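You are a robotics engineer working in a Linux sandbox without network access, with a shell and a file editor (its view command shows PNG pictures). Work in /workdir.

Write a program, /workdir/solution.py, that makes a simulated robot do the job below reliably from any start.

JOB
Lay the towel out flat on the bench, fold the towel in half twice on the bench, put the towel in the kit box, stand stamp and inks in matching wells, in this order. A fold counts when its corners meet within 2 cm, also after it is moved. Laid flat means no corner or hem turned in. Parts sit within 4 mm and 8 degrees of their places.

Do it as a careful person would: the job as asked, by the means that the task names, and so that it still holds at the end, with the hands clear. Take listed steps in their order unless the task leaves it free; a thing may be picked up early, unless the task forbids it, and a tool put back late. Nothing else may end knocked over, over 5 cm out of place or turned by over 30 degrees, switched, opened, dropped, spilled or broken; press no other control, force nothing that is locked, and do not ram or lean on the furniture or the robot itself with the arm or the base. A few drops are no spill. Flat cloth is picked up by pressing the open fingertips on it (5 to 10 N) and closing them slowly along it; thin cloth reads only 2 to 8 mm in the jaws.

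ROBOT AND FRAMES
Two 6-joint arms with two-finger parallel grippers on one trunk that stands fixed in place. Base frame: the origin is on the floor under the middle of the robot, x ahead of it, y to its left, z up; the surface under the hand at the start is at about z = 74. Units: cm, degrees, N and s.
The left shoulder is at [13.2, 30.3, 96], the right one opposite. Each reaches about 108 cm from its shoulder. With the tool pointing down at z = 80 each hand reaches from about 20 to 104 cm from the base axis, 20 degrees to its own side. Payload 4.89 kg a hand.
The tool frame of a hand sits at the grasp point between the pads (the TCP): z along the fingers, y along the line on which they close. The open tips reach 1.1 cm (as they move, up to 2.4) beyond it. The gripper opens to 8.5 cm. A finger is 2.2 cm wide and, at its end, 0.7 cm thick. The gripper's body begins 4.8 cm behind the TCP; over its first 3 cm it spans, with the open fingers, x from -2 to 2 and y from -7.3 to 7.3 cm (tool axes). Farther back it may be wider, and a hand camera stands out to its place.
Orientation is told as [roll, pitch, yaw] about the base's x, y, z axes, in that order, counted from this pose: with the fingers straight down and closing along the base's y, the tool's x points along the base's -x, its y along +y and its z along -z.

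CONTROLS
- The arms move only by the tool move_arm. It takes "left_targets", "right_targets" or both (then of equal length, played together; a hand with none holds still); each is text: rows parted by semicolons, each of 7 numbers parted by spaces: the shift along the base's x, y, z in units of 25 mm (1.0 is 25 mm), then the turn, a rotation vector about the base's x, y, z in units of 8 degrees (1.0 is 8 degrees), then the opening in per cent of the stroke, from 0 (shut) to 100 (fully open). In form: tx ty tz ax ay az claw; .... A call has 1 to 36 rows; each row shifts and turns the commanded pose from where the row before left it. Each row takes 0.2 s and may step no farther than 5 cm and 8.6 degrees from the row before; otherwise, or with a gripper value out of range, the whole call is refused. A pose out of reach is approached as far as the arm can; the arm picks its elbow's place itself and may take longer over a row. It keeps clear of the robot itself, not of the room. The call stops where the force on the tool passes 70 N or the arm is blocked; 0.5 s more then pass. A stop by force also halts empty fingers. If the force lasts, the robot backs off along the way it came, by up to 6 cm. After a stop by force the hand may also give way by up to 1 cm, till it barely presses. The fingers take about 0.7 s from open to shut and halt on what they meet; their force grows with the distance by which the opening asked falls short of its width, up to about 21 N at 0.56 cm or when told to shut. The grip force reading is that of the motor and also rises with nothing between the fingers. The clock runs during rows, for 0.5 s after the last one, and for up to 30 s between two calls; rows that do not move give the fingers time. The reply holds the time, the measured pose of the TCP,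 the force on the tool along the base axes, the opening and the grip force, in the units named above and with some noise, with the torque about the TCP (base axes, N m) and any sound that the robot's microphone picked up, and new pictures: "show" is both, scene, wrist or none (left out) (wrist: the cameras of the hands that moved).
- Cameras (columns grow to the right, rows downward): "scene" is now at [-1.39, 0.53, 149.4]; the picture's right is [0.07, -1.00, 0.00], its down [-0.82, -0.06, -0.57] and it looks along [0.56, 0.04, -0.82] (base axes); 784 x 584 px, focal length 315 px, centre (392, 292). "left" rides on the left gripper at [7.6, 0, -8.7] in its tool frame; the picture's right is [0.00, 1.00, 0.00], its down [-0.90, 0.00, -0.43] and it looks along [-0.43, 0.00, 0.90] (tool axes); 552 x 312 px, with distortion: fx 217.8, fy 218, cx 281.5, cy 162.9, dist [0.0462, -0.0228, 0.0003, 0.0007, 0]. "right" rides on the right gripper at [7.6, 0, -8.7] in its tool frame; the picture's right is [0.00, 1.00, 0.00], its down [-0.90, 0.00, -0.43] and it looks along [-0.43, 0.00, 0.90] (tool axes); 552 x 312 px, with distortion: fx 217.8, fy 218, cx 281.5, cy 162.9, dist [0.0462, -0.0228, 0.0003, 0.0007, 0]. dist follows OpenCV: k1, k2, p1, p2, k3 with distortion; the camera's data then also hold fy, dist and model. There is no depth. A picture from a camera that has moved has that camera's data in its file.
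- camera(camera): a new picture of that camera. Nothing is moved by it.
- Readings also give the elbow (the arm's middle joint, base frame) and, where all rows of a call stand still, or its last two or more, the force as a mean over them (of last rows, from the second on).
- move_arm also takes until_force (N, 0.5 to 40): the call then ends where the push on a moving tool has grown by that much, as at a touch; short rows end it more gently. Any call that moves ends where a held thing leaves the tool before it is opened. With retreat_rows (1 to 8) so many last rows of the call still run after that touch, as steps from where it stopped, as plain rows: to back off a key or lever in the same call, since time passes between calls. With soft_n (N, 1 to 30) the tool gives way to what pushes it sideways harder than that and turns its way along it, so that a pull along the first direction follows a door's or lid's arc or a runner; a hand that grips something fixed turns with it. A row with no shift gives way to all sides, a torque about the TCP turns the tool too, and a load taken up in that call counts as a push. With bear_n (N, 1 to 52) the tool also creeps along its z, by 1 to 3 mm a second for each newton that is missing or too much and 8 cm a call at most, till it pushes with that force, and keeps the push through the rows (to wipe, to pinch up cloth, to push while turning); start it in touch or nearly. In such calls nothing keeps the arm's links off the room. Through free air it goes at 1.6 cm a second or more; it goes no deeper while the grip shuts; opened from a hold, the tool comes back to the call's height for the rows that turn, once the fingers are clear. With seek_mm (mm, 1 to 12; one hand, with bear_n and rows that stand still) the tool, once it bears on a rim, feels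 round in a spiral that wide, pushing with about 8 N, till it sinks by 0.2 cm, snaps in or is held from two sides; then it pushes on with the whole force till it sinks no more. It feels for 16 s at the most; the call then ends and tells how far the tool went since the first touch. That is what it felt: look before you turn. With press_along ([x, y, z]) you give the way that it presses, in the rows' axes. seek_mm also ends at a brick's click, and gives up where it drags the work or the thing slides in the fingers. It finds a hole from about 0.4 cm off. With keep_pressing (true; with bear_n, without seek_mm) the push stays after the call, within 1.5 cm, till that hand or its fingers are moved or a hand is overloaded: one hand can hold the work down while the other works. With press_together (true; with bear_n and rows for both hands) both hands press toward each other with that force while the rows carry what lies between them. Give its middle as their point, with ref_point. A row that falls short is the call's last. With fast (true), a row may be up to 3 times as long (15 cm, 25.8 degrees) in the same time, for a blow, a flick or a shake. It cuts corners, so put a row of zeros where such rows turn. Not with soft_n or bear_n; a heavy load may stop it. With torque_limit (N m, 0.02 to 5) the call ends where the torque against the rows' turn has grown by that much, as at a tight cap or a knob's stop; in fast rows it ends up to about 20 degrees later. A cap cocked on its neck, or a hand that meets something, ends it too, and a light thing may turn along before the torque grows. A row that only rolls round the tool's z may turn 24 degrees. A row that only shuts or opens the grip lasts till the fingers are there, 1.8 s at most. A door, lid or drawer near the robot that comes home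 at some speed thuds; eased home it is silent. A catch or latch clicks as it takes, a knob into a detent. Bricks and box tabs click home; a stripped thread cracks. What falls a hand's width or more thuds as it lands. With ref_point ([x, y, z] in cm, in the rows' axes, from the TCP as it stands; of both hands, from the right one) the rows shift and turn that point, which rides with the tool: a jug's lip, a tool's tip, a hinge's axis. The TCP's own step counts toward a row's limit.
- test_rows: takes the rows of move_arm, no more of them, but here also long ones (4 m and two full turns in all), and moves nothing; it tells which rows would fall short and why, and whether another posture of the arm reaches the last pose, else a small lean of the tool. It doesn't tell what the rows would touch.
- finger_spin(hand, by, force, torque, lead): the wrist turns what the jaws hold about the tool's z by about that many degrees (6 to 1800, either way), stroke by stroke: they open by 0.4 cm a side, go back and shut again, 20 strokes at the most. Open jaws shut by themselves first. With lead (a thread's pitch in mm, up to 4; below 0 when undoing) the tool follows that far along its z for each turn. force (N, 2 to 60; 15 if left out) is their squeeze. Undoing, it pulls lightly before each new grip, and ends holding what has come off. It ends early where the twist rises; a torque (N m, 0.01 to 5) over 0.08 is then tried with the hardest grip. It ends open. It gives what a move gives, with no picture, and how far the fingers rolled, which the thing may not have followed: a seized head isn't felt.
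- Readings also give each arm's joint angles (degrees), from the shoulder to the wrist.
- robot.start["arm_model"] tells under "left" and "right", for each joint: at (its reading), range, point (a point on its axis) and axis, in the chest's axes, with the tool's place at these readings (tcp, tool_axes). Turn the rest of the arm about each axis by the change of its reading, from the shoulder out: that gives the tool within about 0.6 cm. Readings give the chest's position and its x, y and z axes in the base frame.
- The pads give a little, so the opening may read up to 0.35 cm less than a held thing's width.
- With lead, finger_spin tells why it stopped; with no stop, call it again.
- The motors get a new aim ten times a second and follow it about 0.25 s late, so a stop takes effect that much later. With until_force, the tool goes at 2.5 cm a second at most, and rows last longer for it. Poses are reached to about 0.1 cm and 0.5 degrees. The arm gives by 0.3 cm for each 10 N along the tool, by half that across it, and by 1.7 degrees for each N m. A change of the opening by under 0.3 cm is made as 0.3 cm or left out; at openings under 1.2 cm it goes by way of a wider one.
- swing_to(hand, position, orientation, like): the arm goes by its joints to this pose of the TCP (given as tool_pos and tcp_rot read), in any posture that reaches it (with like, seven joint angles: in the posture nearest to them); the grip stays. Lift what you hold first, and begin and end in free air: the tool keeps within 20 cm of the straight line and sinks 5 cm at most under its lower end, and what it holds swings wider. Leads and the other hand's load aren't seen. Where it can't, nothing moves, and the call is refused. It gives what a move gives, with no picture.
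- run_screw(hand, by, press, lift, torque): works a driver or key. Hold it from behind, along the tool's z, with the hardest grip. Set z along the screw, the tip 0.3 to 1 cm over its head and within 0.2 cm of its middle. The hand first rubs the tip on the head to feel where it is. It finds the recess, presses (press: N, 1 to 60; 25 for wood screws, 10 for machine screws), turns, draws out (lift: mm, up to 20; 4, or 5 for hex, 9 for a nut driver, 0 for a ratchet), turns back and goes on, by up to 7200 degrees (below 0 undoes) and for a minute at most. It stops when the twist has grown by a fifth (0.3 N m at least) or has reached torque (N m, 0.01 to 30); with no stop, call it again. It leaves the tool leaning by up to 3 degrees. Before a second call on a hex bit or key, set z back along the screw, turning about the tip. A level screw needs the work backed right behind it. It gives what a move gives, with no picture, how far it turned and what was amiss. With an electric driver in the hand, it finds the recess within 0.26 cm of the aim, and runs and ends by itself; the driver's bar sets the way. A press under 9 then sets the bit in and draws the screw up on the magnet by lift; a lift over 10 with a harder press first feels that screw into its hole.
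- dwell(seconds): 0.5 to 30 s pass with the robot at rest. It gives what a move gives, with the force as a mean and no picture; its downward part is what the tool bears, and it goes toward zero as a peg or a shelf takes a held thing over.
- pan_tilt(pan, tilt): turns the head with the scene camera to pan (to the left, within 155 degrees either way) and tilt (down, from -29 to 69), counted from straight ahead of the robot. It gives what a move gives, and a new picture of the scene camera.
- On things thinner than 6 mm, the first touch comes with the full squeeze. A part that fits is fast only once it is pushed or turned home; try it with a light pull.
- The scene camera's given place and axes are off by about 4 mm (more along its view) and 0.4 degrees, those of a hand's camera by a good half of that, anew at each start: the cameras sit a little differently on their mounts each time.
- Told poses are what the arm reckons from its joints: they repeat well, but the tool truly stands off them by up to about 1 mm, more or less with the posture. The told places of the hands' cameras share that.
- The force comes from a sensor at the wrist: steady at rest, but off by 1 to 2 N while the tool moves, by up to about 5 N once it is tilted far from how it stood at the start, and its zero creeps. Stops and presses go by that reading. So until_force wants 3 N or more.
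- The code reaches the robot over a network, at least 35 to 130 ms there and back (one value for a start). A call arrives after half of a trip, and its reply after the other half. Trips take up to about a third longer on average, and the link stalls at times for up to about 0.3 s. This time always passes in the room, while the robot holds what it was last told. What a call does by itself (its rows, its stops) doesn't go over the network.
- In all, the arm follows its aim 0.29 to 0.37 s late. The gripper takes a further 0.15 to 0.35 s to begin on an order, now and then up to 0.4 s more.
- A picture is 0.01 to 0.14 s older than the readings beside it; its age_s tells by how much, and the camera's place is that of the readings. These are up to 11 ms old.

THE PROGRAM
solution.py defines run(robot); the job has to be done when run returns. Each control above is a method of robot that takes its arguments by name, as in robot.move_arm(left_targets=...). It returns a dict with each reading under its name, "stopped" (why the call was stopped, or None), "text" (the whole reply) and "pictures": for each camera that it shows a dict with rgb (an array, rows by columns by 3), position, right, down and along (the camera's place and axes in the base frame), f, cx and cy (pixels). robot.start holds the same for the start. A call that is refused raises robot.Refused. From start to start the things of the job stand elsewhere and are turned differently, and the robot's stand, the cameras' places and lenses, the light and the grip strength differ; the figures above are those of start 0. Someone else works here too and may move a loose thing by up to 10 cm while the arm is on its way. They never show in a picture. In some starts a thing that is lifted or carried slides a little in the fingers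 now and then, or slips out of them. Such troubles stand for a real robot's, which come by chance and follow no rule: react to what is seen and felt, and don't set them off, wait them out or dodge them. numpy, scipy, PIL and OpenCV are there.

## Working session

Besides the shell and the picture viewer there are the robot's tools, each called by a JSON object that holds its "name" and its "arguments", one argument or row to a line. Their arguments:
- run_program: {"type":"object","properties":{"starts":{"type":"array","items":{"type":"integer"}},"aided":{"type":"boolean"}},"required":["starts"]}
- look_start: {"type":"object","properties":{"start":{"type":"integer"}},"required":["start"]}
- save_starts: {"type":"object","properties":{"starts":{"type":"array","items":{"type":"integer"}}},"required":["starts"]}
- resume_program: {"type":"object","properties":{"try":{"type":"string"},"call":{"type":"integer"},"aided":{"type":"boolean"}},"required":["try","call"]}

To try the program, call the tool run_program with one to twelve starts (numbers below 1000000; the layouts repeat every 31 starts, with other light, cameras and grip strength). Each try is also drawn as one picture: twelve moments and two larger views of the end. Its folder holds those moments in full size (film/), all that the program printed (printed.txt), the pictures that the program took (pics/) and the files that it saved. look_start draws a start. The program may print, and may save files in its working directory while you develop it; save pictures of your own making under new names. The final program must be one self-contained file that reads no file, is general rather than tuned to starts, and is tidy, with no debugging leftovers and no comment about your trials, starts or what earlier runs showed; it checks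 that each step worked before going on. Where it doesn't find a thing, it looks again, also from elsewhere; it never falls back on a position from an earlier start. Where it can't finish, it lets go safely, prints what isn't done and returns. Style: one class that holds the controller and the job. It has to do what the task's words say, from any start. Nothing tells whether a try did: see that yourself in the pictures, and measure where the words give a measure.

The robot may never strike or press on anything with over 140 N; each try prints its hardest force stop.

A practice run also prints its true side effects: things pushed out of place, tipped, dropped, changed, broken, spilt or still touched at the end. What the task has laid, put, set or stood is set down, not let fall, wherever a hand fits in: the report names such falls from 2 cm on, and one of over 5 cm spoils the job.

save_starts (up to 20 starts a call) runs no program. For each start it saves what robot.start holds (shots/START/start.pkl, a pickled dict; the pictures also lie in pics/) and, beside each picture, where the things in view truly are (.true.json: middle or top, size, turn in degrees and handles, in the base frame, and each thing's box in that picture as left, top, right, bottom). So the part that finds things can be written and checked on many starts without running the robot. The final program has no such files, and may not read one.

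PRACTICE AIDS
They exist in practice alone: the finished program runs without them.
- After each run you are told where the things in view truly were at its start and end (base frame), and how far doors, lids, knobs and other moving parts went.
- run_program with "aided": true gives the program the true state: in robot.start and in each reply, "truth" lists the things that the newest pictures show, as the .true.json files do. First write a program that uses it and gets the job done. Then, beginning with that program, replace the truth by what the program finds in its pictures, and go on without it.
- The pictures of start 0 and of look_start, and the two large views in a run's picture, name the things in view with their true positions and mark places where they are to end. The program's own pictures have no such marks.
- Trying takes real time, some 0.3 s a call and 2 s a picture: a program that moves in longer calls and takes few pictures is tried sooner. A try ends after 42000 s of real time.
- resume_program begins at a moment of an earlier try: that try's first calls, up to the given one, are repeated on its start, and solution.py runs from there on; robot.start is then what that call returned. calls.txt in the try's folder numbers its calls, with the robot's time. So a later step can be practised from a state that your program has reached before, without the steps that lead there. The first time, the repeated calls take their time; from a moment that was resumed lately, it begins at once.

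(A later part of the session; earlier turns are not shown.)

```bash
cd /workdir && for r in 081 082 083 084 085 086 087; do d=$(ls -d runs/${r}* | head -1); echo "== $d"; grep -v '^$' $d/printed.txt | cut -c1-150 | head -30; done
```

```text
== runs/081_start25
start 1 x -19.7 -21.7 -21.8 -21.3 y 19.4 17.0 18.2 18.6 z 0.0 0.0 0.0 0.1 gap 3.2/3.2 top 2.9 2.8
free 2 x -19.7 -21.7 -21.8 -21.3 y 19.4 17.0 18.2 18.6 z 0.0 0.0 0.0 0.1 gap 3.2/3.2 top 2.9 2.8
 long 7 x -19.7 -21.8 -21.7 -21.5 y 17.1 15.8 16.5 17.2 z 0.0 0.9 0.0 0.6 gap 2.5/2.6 top 2.9 0.0
long 9 x -19.8 -22.0 -22.0 -21.5 y 17.8 16.3 17.6 18.0 z 0.0 0.0 0.0 0.3 gap 2.7/2.7 top 2.9 0.0
 short 12 x -19.2 -19.4 -18.9 -19.2 y 18.2 16.3 17.5 17.9 z 0.0 0.0 0.4 1.3 gap 1.9/2.1 top 3.4 0.0
short 14 x -19.6 -20.5 -20.6 -20.9 y 18.2 16.6 17.6 18.1 z 0.0 0.1 0.0 1.0 gap 1.9/1.9 top 2.5 0.0
 squeezed 19 x -19.9 -19.3 -19.3 -20.2 y 17.6 16.5 17.6 17.9 z 0.0 0.2 0.6 1.5 gap 1.6/2.1 top 3.0 2.06
opened 22 x -19.9 -20.4 -20.4 -20.8 y 18.1 16.7 17.7 18.2 z 0.0 0.2 0.0 1.0 gap 1.5/1.7 top 2.5 7.53
 pressed 27 x -19.9 -20.4 -20.6 -20.9 y 18.1 16.6 17.7 18.2 z 0.0 0.4 0.0 0.7 gap 1.6/1.7 top 2.1 0.0
press (-20.3, 1.3, (0, 0)) 28 x -19.9 -20.4 -20.6 -20.9 y 18.1 16.6 17.7 18.2 z 0.0 0.4 0.0 0.7 gap 1.6/1.7 top 2.1 0.0
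 pressed 31 x -19.9 -20.4 -20.6 -20.9 y 18.1 16.6 17.7 18.2 z 0.0 0.4 0.0 0.7 gap 1.6/1.7 top 2.1 0.0
press (0, 17, (0, 0)) 32 x -19.9 -20.4 -20.6 -20.9 y 18.1 16.6 17.7 18.2 z 0.0 0.4 0.0 0.7 gap 1.6/1.7 top 2.1 0.0
 squeezed 38 x -20.1 -19.5 -21.0 -21.0 y 18.0 16.9 18.0 17.8 z -0.1 0.4 1.3 2.5 gap 1.8/2.8 top 3.5 0.35
 lifted 40 x -19.1 -18.7 -20.0 -20.0 y 17.1 16.1 17.1 17.0 z 6.9 8.3 9.2 10.4 gap 1.6/3.6 top 11.2 0.35
 lowered 42 x -19.9 -19.5 -21.0 -20.9 y 18.3 16.9 17.9 17.8 z 0.0 0.7 1.6 2.8 gap 1.7/3.0 top 4.6 0.35
opened 44 x -19.1 -19.5 -20.8 -21.7 y 19.9 18.4 18.9 18.6 z 0.0 0.8 0.3 0.5 gap 2.9/2.9 top 4.0 7.53
13:44:33 13:49:05
== runs/082_start25
start 1 x -19.7 -21.7 -21.7 -21.3 y 19.4 17.0 18.2 18.6 z 0.0 0.0 0.0 0.1 gap 3.2/3.2 top 2.9 2.8
free 2 x -19.7 -21.7 -21.7 -21.3 y 19.4 17.0 18.2 18.6 z 0.0 0.0 0.0 0.1 gap 3.2/3.2 top 2.9 2.8
 squeezed 5 x -19.7 -21.6 -21.4 -21.1 y 19.4 17.1 18.4 18.7 z 0.0 0.0 0.0 0.2 gap 3.0/3.0 top 2.9 6.51
opened 8 x -19.9 -21.5 -21.5 -21.2 y 19.1 17.2 18.3 18.8 z 0.0 0.0 0.0 0.1 gap 2.5/2.5 top 2.5 7.56
 squeezed 11 x -19.8 -21.3 -21.1 -20.9 y 19.1 17.2 18.4 18.8 z 0.0 0.0 0.0 0.2 gap 2.5/2.5 top 2.5 5.53
opened 14 x -20.0 -21.4 -21.5 -21.3 y 18.8 17.2 18.4 18.7 z 0.0 0.0 0.0 0.1 gap 2.2/2.2 top 2.4 7.56
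 squeezed 17 x -20.0 -21.3 -21.2 -21.1 y 18.9 17.2 18.5 18.7 z 0.0 0.0 0.0 0.2 gap 2.2/2.2 top 2.4 6.16
opened 20 x -19.9 -21.4 -21.4 -21.3 y 18.8 17.2 18.5 18.7 z 0.0 0.0 0.0 0.2 gap 2.3/2.3 top 2.4 7.56
 long 25 x -19.9 -21.4 -21.3 -21.5 y 16.8 16.1 17.0 16.3 z 0.0 0.0 0.0 1.2 gap 1.7/2.1 top 2.7 0.0
long 27 x -19.9 -21.7 -21.6 -21.5 y 17.5 16.4 17.7 17.8 z 0.0 0.0 0.0 0.3 gap 2.1/2.1 top 2.3 0.0
 short 30 x -18.9 -18.8 -18.9 -19.0 y 17.6 16.3 17.5 17.8 z 0.0 0.0 0.2 0.6 gap 1.5/1.6 top 3.3 0.0
short 32 x -19.6 -20.7 -20.5 -21.3 y 17.8 16.1 17.5 17.8 z 0.0 0.0 0.0 0.6 gap 2.0/2.0 top 2.2 0.0
 long 35 x -19.6 -21.5 -21.6 -21.6 y 15.8 14.6 14.7 15.0 z 0.0 0.0 0.1 0.8 gap 2.3/2.3 top 3.9 0.0
long 37 x -19.5 -21.8 -21.8 -21.6 y 17.5 16.5 17.5 17.8 z 0.0 0.0 0.0 0.2 gap 2.5/2.5 top 2.3 0.0
 short 40 x -18.4 -18.5 -18.2 -18.2 y 17.5 16.4 17.5 17.7 z 0.0 0.0 0.3 1.0 gap 1.3/1.7 top 3.7 0.0
short 42 x -19.4 -20.8 -20.8 -20.8 y 17.8 16.7 17.8 18.1 z 0.0 0.0 0.0 0.1 gap 1.8/1.8 top 2.2 0.0
 squeezed 45 x -19.4 -20.5 -20.5 -20.4 y 17.8 16.7 17.9 18.2 z 0.0 0.0 0.0 0.3 gap 1.6/1.6 top 2.2 6.47
opened 48 x -19.6 -20.0 -19.5 -20.7 y 17.7 16.6 17.6 18.1 z 0.0 0.0 0.1 0.7 gap 1.7/1.8 top 2.2 7.56
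13:49:40 13:54:18
== runs/083_start25
hang 2 x -27.9 -29.5 -29.6 -30.5 y 17.8 17.0 16.5 18.4 z 2.0 1.6 1.5 2.4 gap 2.7/2.7 top 25.6 0.32 0.38 
 laid (-3, 5, 15) 4 x -21.5 -22.2 -22.8 -22.1 y 18.5 17.8 18.6 20.2 z 0.1 0.4 0.0 0.1 gap 2.4/2.4 top 6.8 0.32 0.38 
 laid (0, 3.5, 15) 5 x -19.4 -20.1 -20.7 -20.0 y 18.1 17.4 18.3 19.8 z 0.1 0.4 0.0 0.2 gap 2.4/2.4 top 5.3 0.32 0.38 
 laid (3, 3.5, 15) 6 x -16.6 -17.3 -17.9 -17.2 y 17.7 17.0 17.9 19.4 z 0.1 0.3 0.0 0.1 gap 2.4/2.4 top 5.2 0.32 0.38 
 laid (3, 3.5, 45) 8 x -6.8 -7.3 -7.2 -2.0 y 25.7 25.5 26.7 28.1 z 0.2 0.6 0.0 0.0 gap 5.9/5.9 top 7.8 0.0 0.38 stopped in row 3 (left hand): the held
hang 10 x -32.0 -32.9 -32.5 -33.0 y 18.6 17.8 18.9 16.2 z 2.7 2.6 2.5 2.7 gap 2.7/2.8 top 25.4 0.0 0.35 
 laid (0, 3.5, 15) 12 x -15.7 -19.5 -19.9 -19.7 y 19.3 18.9 19.6 19.9 z 0.3 0.4 0.0 0.7 gap 4.2/4.2 top 5.1 0.0 0.35 
hang 13 x -26.4 -28.8 -29.0 -30.1 y 18.4 18.3 18.0 18.7 z 2.7 2.2 1.8 2.8 gap 3.7/3.7 top 25.4 0.0 0.35 
 laid (0, 3, 30) 15 x -17.8 -19.5 -20.4 -20.4 y 20.4 19.3 19.1 19.5 z 0.3 1.1 0.1 1.4 gap 2.9/3.0 top 4.5 0.0 0.35 
free 17 x -17.8 -19.6 -20.5 -20.5 y 20.4 19.3 19.1 19.6 z 0.3 1.0 0.0 1.3 gap 3.0/3.0 top 3.5 2.48 2.48 
 down 20 x -17.8 -19.6 -20.5 -20.5 y 20.4 19.3 19.1 19.6 z 0.3 1.0 0.0 1.3 gap 3.0/3.0 top 3.5 3.46 3.46 
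EXC Refused: row 1 steps farther than a row can; nothing moved
== runs/084_start25
hang 2 x -28.0 -29.7 -29.8 -30.7 y 17.8 17.1 16.5 18.4 z 2.0 1.6 1.5 2.4 gap 2.8/2.8 top 25.6 0.32 0.38 
 laid (0, 3.5, 15) 4 x -18.0 -19.5 -20.4 -19.6 y 19.1 18.5 18.8 20.3 z 0.0 0.2 0.0 0.7 gap 2.4/2.4 top 5.3 0.32 0.38 
hang 5 x -29.5 -30.9 -30.9 -32.0 y 16.6 16.7 16.3 18.3 z 1.9 1.7 1.4 2.7 gap 3.0/3.1 top 25.6 0.32 0.38 
 laid (0, 3.5, 15) 7 x -18.5 -20.0 -20.9 -20.4 y 18.2 17.9 17.0 18.4 z 0.0 0.4 0.0 0.5 gap 2.7/2.7 top 5.3 0.32 0.38 
hang 8 x -29.8 -31.0 -30.9 -32.1 y 17.4 17.5 16.6 18.4 z 1.9 1.7 1.3 2.5 gap 2.5/2.6 top 25.6 0.32 0.38 
 laid (0, 3, 20) 10 x -19.1 -19.2 -20.3 -19.8 y 19.0 18.7 18.0 20.1 z 0.0 1.4 0.3 1.8 gap 2.2/2.6 top 4.7 0.32 0.38 
free 12 x -19.1 -19.2 -20.4 -19.9 y 19.0 18.7 18.0 20.1 z 0.0 1.4 0.3 1.8 gap 2.2/2.6 top 2.4 2.52 2.48 
 down 15 x -19.1 -19.2 -20.4 -20.0 y 19.0 18.7 18.0 20.1 z 0.0 1.4 0.3 1.8 gap 2.1/2.6 top 2.3 3.53 3.46 
nipped 17 x -19.5 -19.8 -20.8 -20.1 y 18.6 18.4 17.6 19.7 z 0.0 1.3 0.2 1.7 gap 2.2/2.7 top 2.3 0.35 0.32 
moved (20, 5.5, 20) 20 x 12.4 11.8 10.7 15.0 y 20.6 21.0 20.9 21.6 z 0.0 0.5 0.0 0.0 gap 4.4/4.4 top 7.1 0.24 0.24 
moved (42, 4, 10) 21 x 31.7 31.7 30.1 34.7 y 18.1 19.1 19.3 22.2 z 1.2 2.0 3.3 0.5 gap 5.4/6.1 top 5.6 0.24 0.24 
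free 23 x 31.7 31.6 30.1 34.9 y 18.3 19.3 19.4 22.5 z 0.7 1.6 2.9 0.5 gap 5.7/6.2 top 5.4 2.55 2.52 
14:13:46 14:19:04
== runs/085_start25
hang 2 x -27.9 -29.6 -29.7 -30.5 y 17.7 16.9 16.4 18.2 z 2.0 1.6 1.5 2.4 gap 2.6/2.7 top 25.6 0.32 0.38 
 laid (0, 3, 20) 4 x -18.4 -19.8 -20.8 -20.0 y 18.9 18.4 18.6 20.2 z 0.0 0.4 0.0 0.8 gap 2.4/2.4 top 4.8 0.32 0.38 
free 6 x -18.4 -19.9 -20.8 -20.1 y 18.9 18.4 18.6 20.2 z 0.0 0.4 0.0 0.8 gap 2.4/2.4 top 2.2 2.52 2.48 
 down 10 x -18.4 -19.9 -20.8 -20.1 y 18.9 18.4 18.6 20.2 z 0.0 0.4 0.0 0.8 gap 2.4/2.4 top 2.2 3.53 3.53 
nipped 12 x -18.5 -20.0 -20.9 -19.8 y 18.8 18.2 18.5 19.9 z 0.0 0.4 0.0 0.9 gap 2.4/2.4 top 2.5 0.35 0.84 
moved (18, 5.5, 20) 14 x -0.7 -2.2 -2.5 -1.2 y 18.9 18.3 18.6 20.0 z 0.0 0.0 0.0 0.7 gap 2.0/2.1 top 7.1 0.35 0.38 
moved (30, 4.5, 15) 15 x 13.6 12.7 12.6 12.9 y 19.4 19.3 19.7 20.8 z 0.0 0.0 0.0 1.2 gap 1.6/2.0 top 6.4 0.35 0.38 
moved (40, 4, 10) 16 x 20.6 20.4 20.1 20.7 y 19.1 19.2 19.4 20.3 z 0.5 0.7 0.8 1.3 gap 1.2/1.4 top 6.0 0.35 0.38 
free 18 x 20.6 20.3 20.1 20.7 y 19.1 19.2 19.4 20.3 z 0.5 0.7 0.8 1.3 gap 1.2/1.4 top 5.4 2.55 2.48 
14:20:16 14:22:55
== runs/086_start25
hang 2 x -27.9 -29.6 -29.7 -30.5 y 17.7 16.9 16.4 18.2 z 2.0 1.6 1.5 2.4 gap 2.6/2.7 top 25.6 0.32 0.38 
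 laid (0, 3, 20) 4 x -18.4 -19.8 -20.8 -20.0 y 18.9 18.4 18.6 20.2 z 0.0 0.4 0.0 0.8 gap 2.4/2.4 top 4.8 0.32 0.38 
free 6 x -18.4 -19.9 -20.8 -20.1 y 18.9 18.4 18.6 20.2 z 0.0 0.4 0.0 0.8 gap 2.4/2.4 top 2.2 2.52 2.48 
 down 10 x -18.4 -19.9 -20.8 -20.1 y 18.9 18.4 18.6 20.2 z 0.0 0.4 0.0 0.8 gap 2.4/2.4 top 2.2 3.53 3.53 
nipped 12 x -18.5 -19.9 -20.9 -19.9 y 18.8 18.3 18.5 19.8 z 0.0 0.4 0.0 0.9 gap 2.4/2.4 top 2.6 0.35 0.59 
moved (10, 25, 15) 14 x 10.1 8.9 9.0 8.1 y 18.0 18.3 17.7 20.2 z 3.1 3.3 2.8 4.4 gap 3.0/3.2 top 26.6 0.35 0.38 
moved (40, 4, 10) 15 x 21.1 21.1 20.2 21.1 y 19.8 20.0 19.5 20.6 z 0.8 1.1 0.9 1.6 gap 1.4/1.6 top 6.0 0.35 0.38 
free 17 x 21.1 21.1 20.2 21.1 y 19.8 20.0 19.5 20.6 z 0.8 1.0 0.9 1.6 gap 1.4/1.6 top 5.7 2.45 2.52 
14:24:24 14:27:19
== runs/087_start25
hang 2 x -28.0 -29.5 -29.7 -30.5 y 17.7 17.0 16.5 18.3 z 2.0 1.5 1.5 2.4 gap 2.6/2.6 top 25.6 0.32 0.38 
 laid (-6, 3, 20) 4 x -24.9 -26.4 -26.9 -26.0 y 18.5 18.1 18.4 20.1 z 0.0 0.0 0.0 0.4 gap 2.0/2.1 top 4.6 0.32 0.38 
free 6 x -24.9 -26.4 -26.9 -26.1 y 18.5 18.1 18.4 20.1 z 0.0 0.0 0.0 0.5 gap 2.0/2.1 top 2.3 2.52 2.48 
 down 10 x -24.9 -26.4 -26.9 -26.1 y 18.5 18.1 18.4 20.1 z 0.0 0.0 0.0 0.5 gap 2.0/2.1 top 2.3 3.53 3.53 
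nipped 12 x -25.7 -27.2 -27.7 -26.0 y 18.0 17.5 17.8 19.9 z 0.0 0.1 0.0 0.5 gap 2.7/2.7 top 2.6 0.28 0.21 
moved (-9, 14, 15) 14 x -22.1 -23.6 -24.0 -22.1 y 17.5 17.1 17.4 19.4 z 0.0 0.0 0.0 0.4 gap 2.8/2.8 top 14.9 0.28 0.21 
moved (-1, 3, 15) 15 x -22.1 -23.6 -24.0 -21.8 y 17.2 16.7 16.9 19.4 z 0.0 0.0 0.0 0.0 gap 3.3/3.3 top 4.0 0.28 0.21 
free 17 x -22.1 -23.6 -24.0 -21.8 y 17.2 16.7 16.9 19.5 z 0.0 0.0 0.0 0.0 gap 3.4/3.4 top 2.3 2.48 2.48 
 down 20 x -22.1 -23.6 -24.0 -21.8 y 17.2 16.7 16.9 19.5 z 0.0 0.0 0.0 0.0 gap 3.4/3.4 top 2.3 3.46 3.53 
nipped 22 x -22.1 -23.5 -23.9 -21.1 y 17.0 16.4 16.5 19.5 z 0.0 0.0 0.1 0.0 gap 4.1/4.1 top 2.1 0.35 0.28 
moved (6, 3, 15) 24 x -15.8 -17.2 -17.6 -14.7 y 16.7 16.1 16.2 19.3 z 0.0 0.1 0.1 0.0 gap 4.2/4.2 top 3.9 0.35 0.21 
free 26 x -15.8 -17.3 -17.6 -14.7 y 16.7 16.1 16.2 19.3 z 0.0 0.1 0.1 0.0 gap 4.2/4.2 top 2.0 2.55 2.52 
14:28:18 14:31:24
```

```bash
cd /workdir && cat tmp/r_pat.py && cat dev/harness.py
```

```text
OPS=''
@resumed
def run(j):
    j.limit=5000; T0=time.time()
    way=j.toward(90.6); hem=np.array([way[1],-way[0]]); A=np.array([[*way,0],[*hem,0],[0,0,1]]); O=np.array([*j.pose('left')[:2]+way-2.2*hem,74.1]); order=[2,1,0,3]; H='right'
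    W=lambda x,y:O[:2]+x*way+y*hem
    def C(): return ((np.array(j.truth['towel']['own_corners'])-O)@A.T)[order]
    def K(tag):
        k=C(); F=lambda v:' '.join('%.1f'%x for x in v); D=k[:,None]-k[None]
        print(tag,j.n,'x',F(k[:,0]),'y',F(k[:,1]),'z',F(k[:,2]),'gap %.1f/%.1f'%(np.linalg.norm(D[...,:2],axis=2).max(),np.linalg.norm(D,axis=2).max()),'top %.1f'%(j.truth['towel']['top_z']-74),j.width(H))
    def free():
        j.move({H:[j.raised(j.pose(H),7)]},step=2.5); K('free')
    def look():
        k=C().mean(0); j.travel({H:j.at(W(k[0]+3,k[1]-3),74+12,180)},over=80,opening=8.5); j.picture(H)
    def down(p,yaw,op):
        yaw=90+j.wrap(yaw-90,180); P=j.at(p,74,yaw); j.opening[H]=op; j.move({H:[j.shifted(j.pose(H),z=80),j.shifted(P,z=80),j.shifted(P,z=76-(op>3))]}); j.move({H:[j.shifted(P,z=72)]},step=.4,ease=1,until_force=3.5); return j.pose(H)
    def up(): j.move({H:[j.raised(j.pose(H),5)]})
    def slide(by,f=3): j.play({H:[j.shifted(j.pose(H),by)]},[max(3,int(np.linalg.norm(by)/.5))],bear_n=f)
    def pat_long(over=0.):
        k=C(); y0=k[:,1].max()+1.5; down(W(k[:,0].max()+1.2,y0),j.heading(hem)+90,0); slide((k[:,1].min()+.7-over-y0)*hem); K(' long'); slide(2*hem); up(); K('long')
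    def pat_short(over=0.):
        k=C(); x0=k[:,0].min()-1.5; down(W(x0,k[:,1].min()-1.2),j.heading(way)+90,0); slide((k[:,0].max()-.7+over-x0)*way); K(' short'); slide(-2*way); up(); K('short')
    def squeeze(h,to,lift=0):
        k=C(); m=(k[:,:2].max(0)+k[:,:2].min(0))/2; u=j.unit(m); p=m-(h-1.1)*u; out=u[0]*way+u[1]*hem
        down(W(*p),j.heading(out),8.0); j.stroke({H:0*way},to,4,(2,9,3)); K(' squeezed'); j.picture(H)
        if lift:
            P=j.pose(H); j.move({H:[j.shifted(j.raised(P,lift),-.15*lift*out)]},step=2); K(' lifted'); j.picture('scene'); j.move({H:[j.raised(P,.3)]},step=1.5); K(' lowered')
        j.stroke({H:0*way},7.5,2,(1,5,2)); up(); K('opened')
    def press(x,y,by=(0,0),f=10):
        down(W(x,y),90,0); slide(by[0]*way+by[1]*hem+1e-3,f); K(' pressed'); up(); K('press %s'%((x,y,by),))
    j.picture('scene'); K('start')
    exec(OPS,dict(globals(),**locals()))
    print(time.strftime('%T',time.gmtime(T0)),time.strftime('%T',time.gmtime()))

import builtins, pickle, time, sys, traceback
np.set_printoptions(precision=1, suppress=True, linewidth=200)
def log(*a):
    with open('log.txt','a') as f: builtins.print(*a,file=f)
def r1(v): return np.round(np.asarray(v,float),1).tolist()
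class Dev(KitJob):
    def __init__(self, robot):
        super().__init__(robot); self.n=0; self.truth={}; self.t0=time.time(); self.note(robot.start,'start')
    def note(self,r,control):
        for t in r.get('truth') or []: self.truth[t['name']+('_top' if 'top' in t else '')]=t
        with open('states.pkl','ab') as f: pickle.dump((self.n,control,{k:v for k,v in self.state.items() if k not in('pictures','truth')},dict(self.truth),dict(self.mount_error)),f)
    limit=1000
    def call(self, control, **kw):
        if self.state['time']-self.robot.start['time']>self.limit: raise TimeoutError('late')
        names=[f.name for f in traceback.extract_stack()[:-1] if f.name not in('call','send','move','go','run','<module>','<dictcomp>','<listcomp>','picture','wrapper') and hasattr(self,f.name)]
        try: r=super().call(control,**kw)
        except self.robot.Refused as e:
            log('REFUSED',control,'/'.join(names),str(e)[:200]); raise
        self.n+=1; self.note(r,control); s=self.state
        hands=[h for h in HANDS if h+'_targets' in kw]
        log(f"{self.n} t{s['time']:.0f} r{time.time()-self.t0:.0f}",'/'.join(names[-3:]),kw.get('camera',''),*[f"{h[0]}{r1(self.pose(h))} F{r1(s[h+'_force'])} w{s[h+'_grip_width']}".replace(', ',',') for h in hands],(r.get('stopped') or '')[:90] if hands else '')
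        if 'seek_mm' in kw: log('   ',[l for l in r['text'].split('\n') if 'touch' in l or 'felt' in l or 'drag' in l])
        if getattr(self,'watch',None) and hands: t=self.truth[self.watch]; log('      ',t['centre'],t['yaw'],t['tilt'],self.truth['kit box']['centre'],self.truth['kit box']['yaw'],np.round(self.pose('right'),2).tolist(),s['right_torque'])
        return r
    def tw(self,tag=''):
        t=self.truth.get('towel')
        if t: log('   TOWEL',tag,str(t['own_corners']).replace(', ',','),t['lies_open'],t['top_z'])
    def keep(self,name,obj):
        pickle.dump(obj,open(name+'.pkl','wb'))
def guarded(f):
    def run(robot):
        j=Dev(robot)
        try: f(j)
        except Exception: log(traceback.format_exc()); print('EXC',traceback.format_exc().split(chr(10))[-2][-90:])
    return run
def traced(name):
    f=getattr(KitJob,name)
    def wrapper(self,*a,**k):
        self.keep('ctx%03d'%self.n,{x:v for x,v in vars(self).items() if x in('bench','box','parts','site','towel_near','mount_error','done','laid','wood_seen')}) if name in('find_towel',) else None
        n0=self.n
        try: r=f(self,*a,**k)
        except RuntimeError as e: log('>>',name,'FAILED at',self.n,str(e)[:90]); raise
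        if name in('find_towel','scan'):
            b=self.box_round(r); t=self.truth.get('towel',{})
            if b and t and r.area>1400:
                K=np.array(t['own_corners']); W=self.unit(np.roll(b.corners,-1,0)-b.corners); o=[]
                for i,c in enumerate(b.corners):
                    k=K[np.linalg.norm(K[:,:2]-c,axis=1).argmin()]; o.append(r1([(k[:2]-c)@W[i],-(k[:2]-c)@W[i-1],k[2]-74.1,b.missing[i]]))
                log('>> CORN',name,self.n,str(o).replace(' ',''))
            log('>> SEEN',self.n,'area',round(r.area/16.27),'true',t.get('lies_open'),*([b.sides,b.missing,round(b.stray,1)] if b else []),'Z',*([np.array(t['own_corners'])[:,2]-74.1,np.linalg.norm(np.diff(np.array(t['own_corners']+t['own_corners'][:1])[:,:2],axis=0),axis=1)] if t else []))
            self.draw(r,f'v{self.n:03d}')
        elif name=='pinch':
            K=np.array(self.truth['towel']['own_corners']) if 'towel' in self.truth else np.zeros((1,3)); out=[]
            for h,g in a[0].items():
                d=K-self.pose(h)[:3]; i=np.linalg.norm(d,axis=1).argmin()
                out+=[h[0],'w',self.width(h),'c%d'%i,np.array([d[i,:2]@g.out,d[i,:2]@self.leftward(g.out),d[i,2]]),'lean',round(np.hypot(*g.pose[4:6])),'sl',round(getattr(g,'slant',0)),'sw',round(self.wrap(self.heading(g.out)-self.heading(getattr(g,'tip',g).out)))]
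            log('>> pinch',self.n,*out)
        elif name in('release','put_down'): self.tw()
        if name=='iron_at': log('>> SCOOP',n0,self.n,*[f"{h[0]} {r1(f.flaw.point)} {round(self.heading(f.out))} {f.flaw.size:.1f}".replace(', ',',') for h,f in a[0].items()],'passes',None)
        if name=='spread': log('>> spread',self.n,'side',a[0]['left'].tip.hem.side,'way',a[0]['left'].tip.hem.way)
        if name=='tauten': log('>> span',round(r,1))
        if name in('trail','put_down','slide'): log('>>',name,'done',self.n)
        return r
    setattr(Dev,name,wrapper)
for name in('find_towel','pinch','release','spread','draw_out','trail','put_down','slide','iron_at','scan','tauten'): traced(name)
def _sil(self,pictures,*a):
    self.last=pictures; return KitJob.silhouette(self,pictures,*a)
def _draw(self,shape,name):
    g=self.grid_around(shape.centre,36,0.2,74.25); W=0; I=0
    for p in self.last:
        rgb,v=self.sample(p,g.points); ray=g.points-p.position; w=(v*(ray[...,2]**2/(ray**2).sum(2))**16)[...,None]; W=W+w; I=I+w*rgb
    im=np.clip(I/(W+1e-30),0,255).astype(np.uint8)[::-1,::-1,::-1].copy()
    px=lambda p:tuple(int(round(v)) for v in (len(im)-1-(np.asarray(p)[:2]-g.origin)/g.cell)[::-1])
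    for p,c in zip(shape.outline[::4],shape.cut[::4]): cv2.circle(im,px(p),0,(0,0,255) if c else (0,255,0))
    for t in self.tips_of(shape):
        if t.angle<140: cv2.putText(im,str(round(t.angle)),px(t.point+3*t.out+[-1,2]),0,.35,(0,0,160))
    for i,c in enumerate(self.truth.get('towel',{}).get('own_corners',[])): cv2.circle(im,px(c),3,(255,0,255))
    cv2.putText(im,name,(3,12),0,.45,(0,0,0)); cv2.imwrite(name+'.png',im)
Dev.silhouette=_sil; Dev.draw=_draw
def resumed(f):
    """for resume_program: finds the earlier try by its start state and restores the job's memory"""
    def run(robot):
        import zlib,base64
        saved=pickle.loads(zlib.decompress(base64.b64decode(SAVED)))
        key=min(saved,key=lambda k:abs(saved[k][0]['time']-robot.start['time'])*0.05+np.linalg.norm(np.subtract(saved[k][0]['left_tool_pos'],robot.start['left_tool_pos']))+np.linalg.norm(np.subtract(saved[k][0]['right_tool_pos'],robot.start['right_tool_pos'])))
        st,ctx=saved[key]
        robot.start.setdefault('arm_model',st['arm_model'])
        for k,v in st.items(): robot.start.setdefault(k,v)
        j=Dev(robot); vars(j).update(ctx); j.key=key; log('>> resumed',key)
        j.bench.grid=j.grid(ROOM,0.5,BENCH_Z); j.bench.inside=np.minimum(np.float32(j.bench.inside),j.bench.grid.points[...,0]-20); j.bench.clear=np.float32(j.bench.clear)
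        for h in HANDS:
            if j.width(h)<1: j.opening[h]=0.0
        try: f(j)
        except Exception: log(traceback.format_exc()); print('EXC',traceback.format_exc().split(chr(10))[-2][-90:])
    return run
def gaps(j,tag):
    if 'towel' not in j.truth: return
    K=np.array(j.truth['towel']['own_corners']); d=lambda a,b:round(float(np.linalg.norm(K[a]-K[b])),1)
    A=np.array([[*j.site.ahead,0],[*j.site.left,0],[0,0,1]]); low=K[:,2].argmin()
    log('>> GAP',tag,j.n,'03/12',d(0,3),d(1,2),*(['01/23',d(0,1),d(2,3),'02/13',d(0,2),d(1,3),str(r1((K-[*K[low,:2],74.1])@A.T)).replace(' ','')] if d(0,1)<25 else [r1(A@(K[0]-K[3])),r1(A@(K[1]-K[2]))]),'top',round(j.truth['towel']['top_z']-74,1))
```

```bash
cd /workdir && cat tmp/e1.py | head -40; grep -h '>> PLAN\|>> K' runs/080_start25/log.txt | cut -c1-260; cat dev/build.sh dev/save.py
```

```text
import sys,glob,re,json,numpy as np
for r in sys.argv[1:]:
  for f in sorted(glob.glob(f'runs/{r}_start*/log.txt'),key=lambda s:int(re.findall(r'start(\d+)',s)[0])):
    D={}
    for l in open(f):
        m=re.match(r'>> K (f1\S+) (\d+) (\[\[.*?\]\])',l)
        if not m: continue
        D[m[1]]=np.array(json.loads(m[3]))
        if m[1]=='f1.laid' and 'f1.hang' in D and 'f1.pin' in D:
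            top=D['f1.pin'][:,0]<0; s=f.split('/')[1].replace('_start',':').ljust(7)+m[2].ljust(4)
            for i in np.where(~top)[0]:
                d=D['f1.laid'][i]-D['f1.laid'][3-i]; s+=' | c%d z%.1f hang %4.1f %3.1f -> dx %4.1f dy %4.1f ztop %.1f'%(i,D['f1.pin'][i,2],*D['f1.hang'][i,[0,2]],d[0],abs(D['f1.laid'][i,1])-abs(D['f1.laid'][3-i,1]),D['f1.laid'][3-i,2])
            print(s); D={}
>> PLAN [64.0, 10.3, 0.2]>[63,12,165] c1.6 sense -1/0 span 43.8 drop 14.9 [-90][0,0,0,0,0,0,0,0][0,0,0,0,-1,-1,-1,-2] [-90][0,0,0,0,0,0,0,0][0,0,0,0,0,0,-1,-2]
>> K f1.pin 98 [[13.9,22.8,1.0],[13.4,-23.6,1.1],[-13.8,-23.7,0.0],[-14.2,23.9,0.0]] | 28.1/28.1 | top 7.1 w 0.24 0.24
>> K f1.hang 99 [[1.7,22.9,0.9],[1.5,-23.4,1.5],[-0.5,-23.9,1.2],[-0.8,23.3,0.6]] | 2.5/2.6 | top 18.4 w 0.24 0.24
>> K f1.laid 102 [[-15.6,23.3,0.0],[-15.5,-24.0,0.0],[-15.7,-23.9,0.3],[-15.8,23.6,0.0]] | 0.3/0.4 | top 2.5 w 0.24 0.24
>> K f1.see 110 [[-15.7,23.4,0.0],[-15.5,-23.9,0.0],[-15.7,-23.8,0.4],[-15.9,23.6,0.0]] | 0.3/0.5 | top 0.9 w 8.5 1.75
>> PLAN [69.9, 10.7, 255.6]>[57,22,91] c2.7 sense -1/-1 span 13.0 drop 21.8 [90][7,7,7,7,7,7,7][0,0,0,-2,-2,-2,-3] [-90][-7,-7,-7,-7,-7,-7,-7][0,1,1,0,0,-1,0]
>> K f2.pin 120 [[-20.2,-7.6,0.0],[19.3,-8.4,0.0],[19.7,-8.6,0.1],[-20.3,-7.8,0.1]] | 40.0/40.0 | top 7.9 w 0.32 0.38
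>> K f2.hang 121 [[-0.8,-8.0,1.6],[-0.6,-7.4,1.5],[0.3,-9.6,2.4],[-2.6,-8.8,2.0]] | 3.0/3.0 | top 25.6 w 0.32 0.38
>> K f2.laid 124 [[-21.9,-9.1,0.0],[-21.9,-7.9,0.0],[-19.8,-10.4,0.0],[-21.4,-9.5,0.1]] | 3.2/3.2 | top 3.0 w 0.32 0.38
>> K f2.see 128 [[-21.7,-9.4,0.0],[-21.7,-8.2,0.0],[-19.6,-10.6,0.0],[-21.2,-9.8,0.1]] | 3.2/3.2 | top 2.9 w 2.8 2.8
>> PLAN [57.0, 22.5, 270.6]>[70,-31,0] c1.6 sense -1/-1 span 13.0 drop 21.8 [90][7,7,7,7,7,7,7,7,7,7,7][-3,-1,0,0,0,0,0,0,0,0,0] [-90][-7,-7,-7,-7,-7,-7,-7,-7,-7,-7,-7][0,1,0,0,0,0,0,0,0,0,0]
>> K bx.pin 131 [[-20.6,-9.3,0.0],[-20.7,-8.1,0.0],[-18.5,-10.5,0.0],[-20.1,-9.8,0.1]] | 3.3/3.3 | top 7.6 w 0.28 0.35
>> K bx.hang 133 [[-0.1,-8.8,4.8],[-0.2,-8.3,4.5],[0.9,-10.5,5.7],[-1.3,-9.8,5.5]] | 2.5/2.7 | top 29.1 w 0.28 0.32
>> K bx.laid 134 [[-21.9,-8.6,0.6],[-22.0,-8.2,0.5],[-20.6,-10.0,0.5],[-21.6,-9.1,0.7]] | 2.3/2.3 | top 3.6 w 0.28 0.32
>> K bx.see 140 [[-21.9,-8.7,0.7],[-22.0,-8.3,0.5],[-20.6,-10.1,0.5],[-21.6,-9.2,0.7]] | 2.3/2.3 | top 3.4 w 1.78 8.5
>> PLAN [65.1, 9.4, 0.6]>[50,10,-179] c2.0 sense -1/0 span 43.7 drop 14.8 [-90][0,0,0,0,0,0,0][0,0,0,0,0,-1,-1] [-90][0,0,0,0,0,0,0][0,0,0,0,0,-1,-2]
>> K f1.pin 286 [[14.2,23.2,0.9],[13.5,-23.4,0.9],[-13.5,-23.4,0.4],[-14.3,23.9,0.0]] | 28.5/28.5 | top 7.2 w 0.28 0.17
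>> K f1.hang 287 [[0.7,23.0,0.9],[1.1,-23.5,1.2],[-0.5,-23.6,1.4],[-0.6,23.6,1.0]] | 1.6/1.6 | top 18.4 w 0.28 0.17
>> K f1.laid 290 [[-15.7,23.5,0.0],[-15.3,-23.8,0.0],[-15.3,-23.5,0.8],[-15.6,23.8,0.0]] | 0.3/0.9 | top 2.8 w 0.28 0.17
>> K f1.see 296 [[-15.7,23.5,0.0],[-15.4,-23.8,0.0],[-15.3,-23.5,0.8],[-15.7,23.8,0.0]] | 0.3/0.9 | top 1.3 w 8.5 1.75
>> PLAN [56.6, 11.1, -88.6]>[57,22,-254] c2.8 sense -1/-1 span 12.9 drop 21.9 [-90][-14,-14,-14,-14,-14,-14,-14][0,0,0,-1,-1,-1,-1] [90][7,7,7,7,7,7,7][0,0,0,0,0,-1,-3]
>> K f2.pin 306 [[-19.4,-7.5,0.0],[19.6,-8.5,0.0],[19.2,-8.5,0.7],[-19.3,-7.8,0.1]] | 39.0/39.0 | top 8.1 w 0.35 0.32
>> K f2.hang 307 [[0.3,-8.2,2.5],[0.0,-9.2,2.3],[1.7,-10.0,3.3],[-0.8,-9.1,3.3]] | 2.7/2.7 | top 26.1 w 0.35 0.32
>> K f2.laid 310 [[-21.1,-9.4,0.2],[-21.0,-9.3,0.0],[-19.1,-11.6,0.0],[-20.2,-10.1,0.2]] | 3.0/3.0 | top 3.9 w 0.38 0.32
>> K f2.see 314 [[-20.7,-9.4,0.2],[-20.7,-9.2,0.0],[-18.8,-11.6,0.0],[-20.0,-10.1,0.3]] | 3.0/3.0 | top 3.3 w 2.76 2.83
>> PLAN [57.0, 22.5, -73.6]>[48,-32,-180] c1.2 sense -1/-1 span 12.9 drop 21.9 [-90][-14,-14,-14,-14,-14,-14,-14,-14,-14,-14,-14][-1,0,0,0,0,-1,-2,-2,-1,0,0] [90][7,7,7,7,7,7,7,7,7,7,7][-3,0,0,0,0,0,0,0,0,0,0]
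>> K bx.pin 317 [[-19.6,-9.7,0.2],[-19.6,-9.4,0.0],[-17.7,-11.7,0.0],[-18.8,-10.3,0.3]] | 3.0/3.0 | top 7.8 w 0.35 0.32
>> K bx.hang 319 [[-0.3,-8.8,5.4],[-0.3,-8.9,5.1],[1.4,-10.2,6.3],[-1.3,-10.5,6.8]] | 2.7/2.8 | top 29.5 w 0.35 0.28
>> K bx.laid 320 [[-20.7,-9.8,0.6],[-20.8,-9.7,0.5],[-19.2,-11.0,0.5],[-19.8,-10.6,0.6]] | 2.1/2.1 | top 4.5 w 0.35 0.32
>> K bx.see 326 [[-20.7,-9.6,0.6],[-20.8,-9.5,0.5],[-19.1,-10.8,0.5],[-19.7,-10.5,0.6]] | 2.1/2.1 | top 3.7 w 1.75 8.47
#!/bin/bash
# usage: build.sh [wrapper files]
cd /workdir; cat src/*.py > dev/core.py; cat dev/core.py "$@" > solution.py; python3 -m py_compile solution.py
# usage: save.py run:call ...  -> dev/saved.py
import sys,pickle,glob,zlib,base64,numpy as np
sys.path.insert(0,'dev'); from t5 import recs
out={}
for a in sys.argv[1:]:
    run,n=a.split(':'); n=int(n)
    st=[r for r in recs('runs/'+run) if r[0]==n][0][2]
    fs=sorted(glob.glob(f'runs/{run}/ctx*.pkl')); f=([f for f in fs if int(f[-7:-4])<=n] or fs[:1])[-1]
    c=pickle.load(open(f,'rb')); b=c['bench']; b.grid=None; b.inside=np.float16(np.round(b.inside*8)/8); b.clear=np.float16(np.round(b.clear*8)/8)
    out[a]=(st,c)
open('dev/saved.py','w').write('SAVED=%r\n'%base64.b64encode(zlib.compress(pickle.dumps(out),9)))
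```

```bash
cd /workdir && cat > tmp/rt.py <<'E'
import sys,glob,re,json,numpy as np
np.set_printoptions(precision=1,suppress=True,linewidth=200,sign=' ',floatmode='fixed')
TAGS=sys.argv[1].split(','); ALL={}
def modes(k):
    k=k.copy(); s=np.sign(k[:,1].mean()); k[:,1]=s*k[:,1]+8.7
    if abs(k[:,0].mean())<8: p=np.c_[24-k[:,2],k[:,1]]
    else: p=np.c_[2.3-k[:,0],k[:,1]]
    d=p-p.mean(0); return d@[.81,.59],d@[-.59,.81]
for r in sys.argv[2:]:
  for f in sorted(glob.glob(f'runs/{r}_start*/log.txt'),key=lambda s:int(re.findall(r'start(\d+)',s)[0])):
    D={}; out=''
    for l in open(f):
        m=re.match(r'>> K (\S+) (\d+) (\[\[.*?\]\]) \| (\S+) \| top \S+ w (.*)',l)
        if not m: continue
        D[m[1]]=k=np.array(json.loads(m[3]))
        if m[1]=='f1.see': g1=m[4]
        if m[1]=='f2.pin':
            inner=D['f1.pin'][:,0]>0; bot=k[:,0]>0
            order=[int(np.argmax((inner==i)&(bot==b))) for i,b in((0,1),(1,1),(1,0),(0,0))]
            out+='\n'+f.split('/')[1].replace('_start',':').ljust(7)+m[2].ljust(4)+g1[:3]+' '+m[5].replace('0.','.').ljust(8)
        if m[1] in TAGS:
            a,b=modes(k[order]); out+='|%s%s%s'%(a,b,m[4][:3])
            if float(m[4].split('/')[0])<4.2: ALL.setdefault(m[1],[]).append(np.r_[a,b])
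    print(out,end='')
print()
for t,v in ALL.items(): print(t,len(v),np.mean(v,0),np.std(v,0))
E
python3 tmp/rt.py f2.hang,f2.see,bx.see 080
```

```text
080:1  140 1.4 .46 .46 |[ 0.8  0.4  0.5 -1.7][-0.0 -0.6 -0.8  1.4]4.1|[-0.8  0.3  0.8 -0.4][ 1.9 -1.5 -0.9  0.5]3.6|[-0.9  0.7  0.9 -0.6][ 0.8 -0.4 -0.6  0.2]2.3
080:2  142 1.2 .4 .32  |[-0.6  0.6  0.1 -0.1][ 0.6 -0.7 -0.3  0.4]4.4|[-0.6  0.4  0.1  0.2][ 1.4 -0.5 -0.4 -0.5]2.1|[-0.3  0.6 -0.0 -0.3][ 0.9 -0.1 -0.6 -0.2]1.5
080:5  134 0.8 .48 .33 |[ 0.6  0.5 -0.2 -0.9][ 0.9  0.9 -1.6 -0.2]4.6|[ 0.3  0.6 -0.3 -0.6][ 1.6  1.5 -2.0 -1.2]3.6|[ 0.6  0.8 -0.4 -1.0][ 1.6  1.5 -1.6 -1.4]3.4
080:5  326 0.7 .4 .35  |[-0.1 -0.3  0.6 -0.2][-0.3 -1.1 -0.7  2.1]4.6|[-1.1 -0.3  1.1  0.3][ 0.9 -0.9 -0.5  0.5]2.6
080:6  186 2.7 .36 .4  |[ 1.0  1.8 -1.7 -1.1][ 0.9 -1.9 -1.0  2.0]4.3|[ 0.6  1.8 -1.6 -0.7][ 1.7 -2.1 -1.3  1.8]4.6|[ 0.5  1.6 -1.3 -0.7][ 1.1 -2.4 -0.9  2.2]5.2
080:6  358 1.8 .44 .56 |[-0.3  0.6 -0.2 -0.1][-1.8 -2.8  1.6  2.9]4.9|[-0.7  0.4 -0.1  0.3][-1.2 -2.7  1.7  2.2]4.9|[-0.2  0.4 -0.2  0.0][-0.9 -2.2  1.2  1.9]4.1
080:8  126 3.0 .37 .48 |[ 0.9  0.6  0.2 -1.7][-0.9  0.3 -0.8  1.4]3.5|[-0.0  0.4  0.6 -1.0][ 0.5 -0.2 -1.1  0.7]2.3|[ 0.4  0.2  0.3 -0.9][-0.8  0.0 -0.6  1.4]2.5
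080:8  314 1.1 .37 .41 |[ 1.0  0.8 -0.1 -1.8][ 0.0 -0.1 -1.3  1.3]2.9|[ 0.5  0.6  0.3 -1.4][ 0.6 -0.4 -1.4  1.3]3.1|[ 0.6  0.5  0.1 -1.2][-0.3 -0.3 -0.9  1.5]2.8
080:11 141 0.7 .46 .42 |[ 0.4  1.4 -1.4 -0.4][ 0.1 -1.9  0.6  1.2]2.1|[-0.7  1.4 -0.6 -0.1][ 0.0 -2.3  1.1  1.2]3.8|[-0.3  1.4 -0.7 -0.4][-0.7 -2.1  1.3  1.6]4.2
080:11 298 2.4 .42 .49 |[ 0.4 -0.0  0.6 -0.9][ 0.9 -0.2 -0.1 -0.6]4.0|[-0.1 -0.1  0.7 -0.5][ 1.2 -0.2 -0.3 -0.7]2.0|[-0.0 -0.1  0.4 -0.3][ 0.8  0.3 -0.2 -0.9]1.7
080:13 123 3.0 .35 .4  |[-0.3  0.0 -0.6  0.9][-0.4 -5.9  2.8  3.6]8.1|[-1.0  0.1 -0.8  1.7][ 1.7 -5.8  1.8  2.4]8.3|[-0.1  0.1 -0.6  0.6][ 1.0 -5.1  1.9  2.2]7.3
080:13 298 0.2 .33 .4  |[-0.8 -0.3  0.5  0.6][-2.2 -2.7  1.8  3.1]7.3|[-2.0 -0.5  0.9  1.6][-1.0 -2.6  1.9  1.6]4.7|[-1.2  0.2  0.3  0.7][-0.5 -1.7  1.1  1.1]2.7
080:16 302 1.5 .38 .35 |[ 0.6  0.6  0.2 -1.3][ 2.1 -0.4 -1.5 -0.2]3.8|[-0.1  0.6  0.4 -0.8][ 3.0 -0.8 -1.7 -0.5]4.8|[-0.4  0.6  0.4 -0.7][ 2.1 -0.3 -1.3 -0.5]3.5
080:25 120 0.3 .32 .38 |[ 0.3 -0.3 -0.0  0.1][ 1.2 -1.1 -0.5  0.4]3.0|[-0.5 -0.2  0.5  0.3][ 1.7 -1.4 -0.5  0.2]3.2|[-0.1 -0.1  0.1  0.1][ 1.4 -0.9 -0.5  0.1]2.3
080:25 306 0.3 .35 .32 |[ 0.2  0.5 -0.3 -0.4][ 1.0 -0.3 -1.0  0.2]2.7|[-0.1  0.0  0.1 -0.0][ 2.0 -1.1 -0.9  0.0]3.0|[-0.4  0.2  0.2 -0.1][ 1.1 -0.9 -0.8  0.5]2.1
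f2.hang 8 [ 0.5  0.5 -0.0 -1.0  0.6 -0.5 -0.7  0.6] [ 0.3  0.5  0.6  0.7  0.9  0.6  0.6  0.7]
f2.see 10 [-0.3  0.3  0.3 -0.3  1.2 -0.7 -0.7  0.2] [ 0.5  0.5  0.5  0.5  0.6  1.0  0.8  0.8]
bx.see 11 [-0.2  0.4  0.2 -0.4  0.6 -0.5 -0.4  0.3] [ 0.5  0.3  0.3  0.5  1.0  0.9  0.8  1.0]
```

```bash
cd /workdir && cp dev/r.py tmp/r_nip.py && cat > dev/r.py <<'E'

OPS=''
@resumed
def run(j):
    j.limit=5000; T0=time.time(); j.picture('scene')
    K0=np.array(j.truth['towel']['own_corners']); j.plan=SimpleNamespace(berth=SimpleNamespace(end=0,heading=0))
    j.towel_near=np.array(j.truth['towel']['centre'][:2]) if 'centre' in j.truth['towel'] else j.towel_near
    shape=j.find_towel(); crease=j.crease_of(shape,j.heading(shape.centre-K0[:,:2].mean(0))+90,2); crease.sense=SENSE
    plan=j.plan_lift(crease); way=j.toward(crease.heading); hem=-j.leftward(way)
    inner=np.isin(range(4),INNER[j.key]); bot=(K0[:,:2]-crease.middle)@way*plan.sense>0
    order=[int(np.argmax((inner==i)&(bot==b))) for i,b in((0,1),(1,1),(1,0),(0,0))]
    S=SimpleNamespace(); F=lambda v:' '.join('%4.1f'%x for x in v)
    def K(tag,mode='pin'):
        k=np.array(j.truth['towel']['own_corners'])[order]; a,b=j.pose(S.a),j.pose(S.b); u=j.unit(b[:2]-a[:2]); D=k[:,None]-k[None]
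        if mode=='pin': p=np.c_[abs((k[:,:2]-crease.middle)@way),(k[:,:2]-crease.middle)@hem+8.6]
        elif mode=='hang': p=np.c_[a[2]-k[:,2],(k[:,:2]-a[:2])@u+2.2]
        else:
            w=j.toward(S.berth.heading); h=j.leftward(w); h=h*np.sign((k[:,:2].mean(0)-S.berth.end)@h); p=np.c_[-(k[:,:2]-S.berth.end)@w,(k[:,:2]-S.berth.end)@h+8.6]
        d=p-p.mean(0)
        print(tag.ljust(6),j.n,*(('x',F(p[:,0]),'y',F(p[:,1])) if mode=='pin' else ('r',F(d@[.81,.59]),'t',F(d@[-.59,.81]),'at',F(p.mean(0)))),*(('z',F(k[:,2]-74.1),'gap %.1f/%.1f'%(np.linalg.norm(D[...,:2],axis=2).max(),np.linalg.norm(D,axis=2).max())) if mode=='laid' else ()),'top %.1f'%(j.truth['towel']['top_z']-74),j.width(S.a),j.width(S.b),j.state['stopped'] or '')
    def grasp(poses,way):
        S.P=poses; S.a,S.b=sorted(HANDS,key=lambda hand:poses[hand][:2]@j.leftward(way)); j.opening[S.b]=8.0; K('start')
    j.pick_up(plan,grasp); S.berth=plan.berth
    def first(op=4.6): j.pinch_ridge({S.a:S.P[S.a]},way,op)
    def to(a=None,b=None,op=None):
        if op is not None: j.set_jaws([S.b],op)
        j.go({h:[j.shifted(j.pose(h),z=z and 74+z)] for h,z in((S.a,a),(S.b,b))},step=1.0)
        if VERB: K('to')
    def shut(op=0.): j.set_jaws([S.b],op); K('shut')
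    def fly():
        def land(paths): K('hang','hang'); j.swing_down(paths); K('laid','laid')
        KitJob.fly(j,plan,land)
    def free(): j.release_ridge(); K('free','laid')
    def pic(): j.picture(S.b)
    exec(OPS,dict(globals(),**locals()))
    print(time.strftime('%T',time.gmtime(T0)),time.strftime('%T',time.gmtime()))
SENSE=0; VERB=0
LANDING=LANDING[:2]+((0,0,0,3.0,30),)
E
python3 - <<'E'
import re,json,numpy as np
out={}
for a in '080_start25:110 080_start13:276 080_start11:119 080_start5:112'.split():
    r,n=a.split(':')
    for l in open(f'/workdir/runs/{r}/log.txt'):
        m=re.match(r'>> K f1.pin (\d+) (\[\[.*?\]\])',l)
        if m and int(m[1])<int(n): out[a]=np.flatnonzero(np.array(json.loads(m[2]))[:,0]>0).tolist()
open('/workdir/dev/r.py','a').write('INNER=%r\n'%out); print(out)
E
python3 dev/save.py 080_start25:110 080_start13:276 080_start11:119 080_start5:112 && dev/v.sh "VERB=1; OPS='first(); to(4.3); to(b=1.3); pic(); shut(); to(6,6); pic(); to(3,3); pic(); to(op=2.8); pic(); to(b=1.2); pic(); shut(); fly(); free()'"; python3 -c "
import sys;sys.path.insert(0,'dev')
from t5 import recs
print([r for r in recs('runs/080_start25') if r[0]==110][0][3]['towel'])"
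```

```text
{'080_start25:110': [0, 1], '080_start13:276': [2, 3], '080_start11:119': [0, 1], '080_start5:112': [0, 1]}
14:37:13
{'name': 'towel', 'centre': [70.5, 10.0, 74.1], 'corners': [[55.6, -10.4, 74.3], [72.3, -14.9, 74.1], [84.3, 31.0, 74.5], [67.4, 35.3, 74.2]], 'top_z': 74.9, 'own_corners': [[72.2, -14.6, 74.1], [84.1, 31.1, 74.1], [84.3, 31.0, 74.5], [72.3, -14.9, 74.1]], 'lies_open': 0.51}
```

{"name": "resume_program", "arguments": {
  "try": "080_start25",
  "call": 110,
  "aided": true
}}

```text
start 25: the program ran to its end; ended at 333 s after 31 calls; force stops 0; side effects: none; picture: runs/088_start25/film.png
truly, at the start (base frame, cm): towel middle [76.7, 16.5, 76.3], its own corners [[73.8, 28.4, 74.1], [82.9, 17.0, 74.1], [65.1, 9.1, 74.1], [75.8, 28.2, 74.4]], 16% lying open; bench top [82.3, -39.5, 74.0], turned -90.0 degrees; kit box top [58.8, -31.2, 74.5], turned -90.0 degrees; dot stamp middle [60.2, -56.6, 77.6], turned 173.0 degrees; red ink pot middle [66.8, -57.3, 76.9], turned -97.0 degrees; yellow ink pot middle [53.7, -55.8, 76.9], turned -97.0 degrees; green ink pot middle [48.0, -56.3, 76.9], turned -50.0 degrees; blue ink pot middle [73.3, -58.1, 76.9], turned -97.0 degrees; kit box middle [58.8, -34.5, 75.8], turned -90.0 degrees; ink tray middle [60.2, -56.6, 74.5], turned -97.0 degrees
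truly, at the end (base frame, cm): towel middle [61.3, 0.4, 74.4], its own corners [[72.7, 9.5, 75.4], [72.0, 7.3, 74.5], [73.1, 5.7, 74.8], [73.3, 9.0, 74.7]], 28% lying open; bench top [82.3, -39.5, 74.0], turned -90.0 degrees; kit box top [58.8, -31.2, 74.5], turned -90.0 degrees; dot stamp middle [60.2, -56.6, 77.6], turned 173.0 degrees; red ink pot middle [66.8, -57.3, 76.9], turned -97.0 degrees; yellow ink pot middle [53.7, -55.8, 76.9], turned -97.0 degrees; green ink pot middle [48.0, -56.3, 76.9], turned -50.0 degrees; blue ink pot middle [73.3, -58.1, 76.9], turned -97.0 degrees; kit box middle [58.8, -34.5, 75.8], turned -90.0 degrees; ink tray middle [60.2, -56.6, 74.5], turned -97.0 degrees
start  7 x 24.2 23.9 23.3 23.3 y -0.2  0.0 -0.1 -0.3 top 0.9 4.65 4.65 
to     11 x 23.6 23.3 22.2 22.2 y  1.8  2.0  2.2  2.0 top 5.2 0.32 8.05 
to     12 x 23.6 23.3 22.2 22.2 y  1.8  2.0  2.2  2.0 top 5.1 0.32 8.05 
shut   14 x 23.0 22.7 20.7 20.1 y  1.6  1.9  1.4  0.8 top 5.1 0.32 0.38 
to     15 x 21.7 21.5 18.8 18.3 y  1.3  1.6  0.5 -0.0 top 7.7 0.32 0.38 
to     17 x 21.7 21.5 18.8 18.3 y  1.3  1.6  0.5 -0.0 top 4.9 0.32 0.38 
to     20 x 21.7 21.5 18.8 18.3 y  1.3  1.6  0.5 -0.0 top 4.6 0.32 2.8 
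to     22 x 21.7 21.5 18.8 18.3 y  1.3  1.6  0.5 -0.0 top 4.5 0.32 2.8 
shut   24 x 21.3 21.2 18.8 18.3 y  1.0  1.3  0.5 -0.0 top 4.6 0.32 0.38 
hang   26 r  1.2  1.4 -1.6 -1.0 t -1.6 -1.2 -0.4  3.2 at 19.8 19.1 top 26.5 0.32 0.38 
laid   29 r  1.1  1.0 -0.9 -1.2 t -0.6 -1.3 -0.1  1.9 at 18.8 20.0 z  0.6  1.3  0.4  0.7 gap 3.9/4.0 top 5.7 0.32 0.38 
free   31 r  1.1  1.0 -1.0 -1.1 t -0.5 -1.3 -0.0  1.9 at 18.8 20.0 z  0.6  1.3  0.4  0.7 gap 3.8/3.9 top 1.9 1.85 1.78 
14:45:52 14:50:31
```

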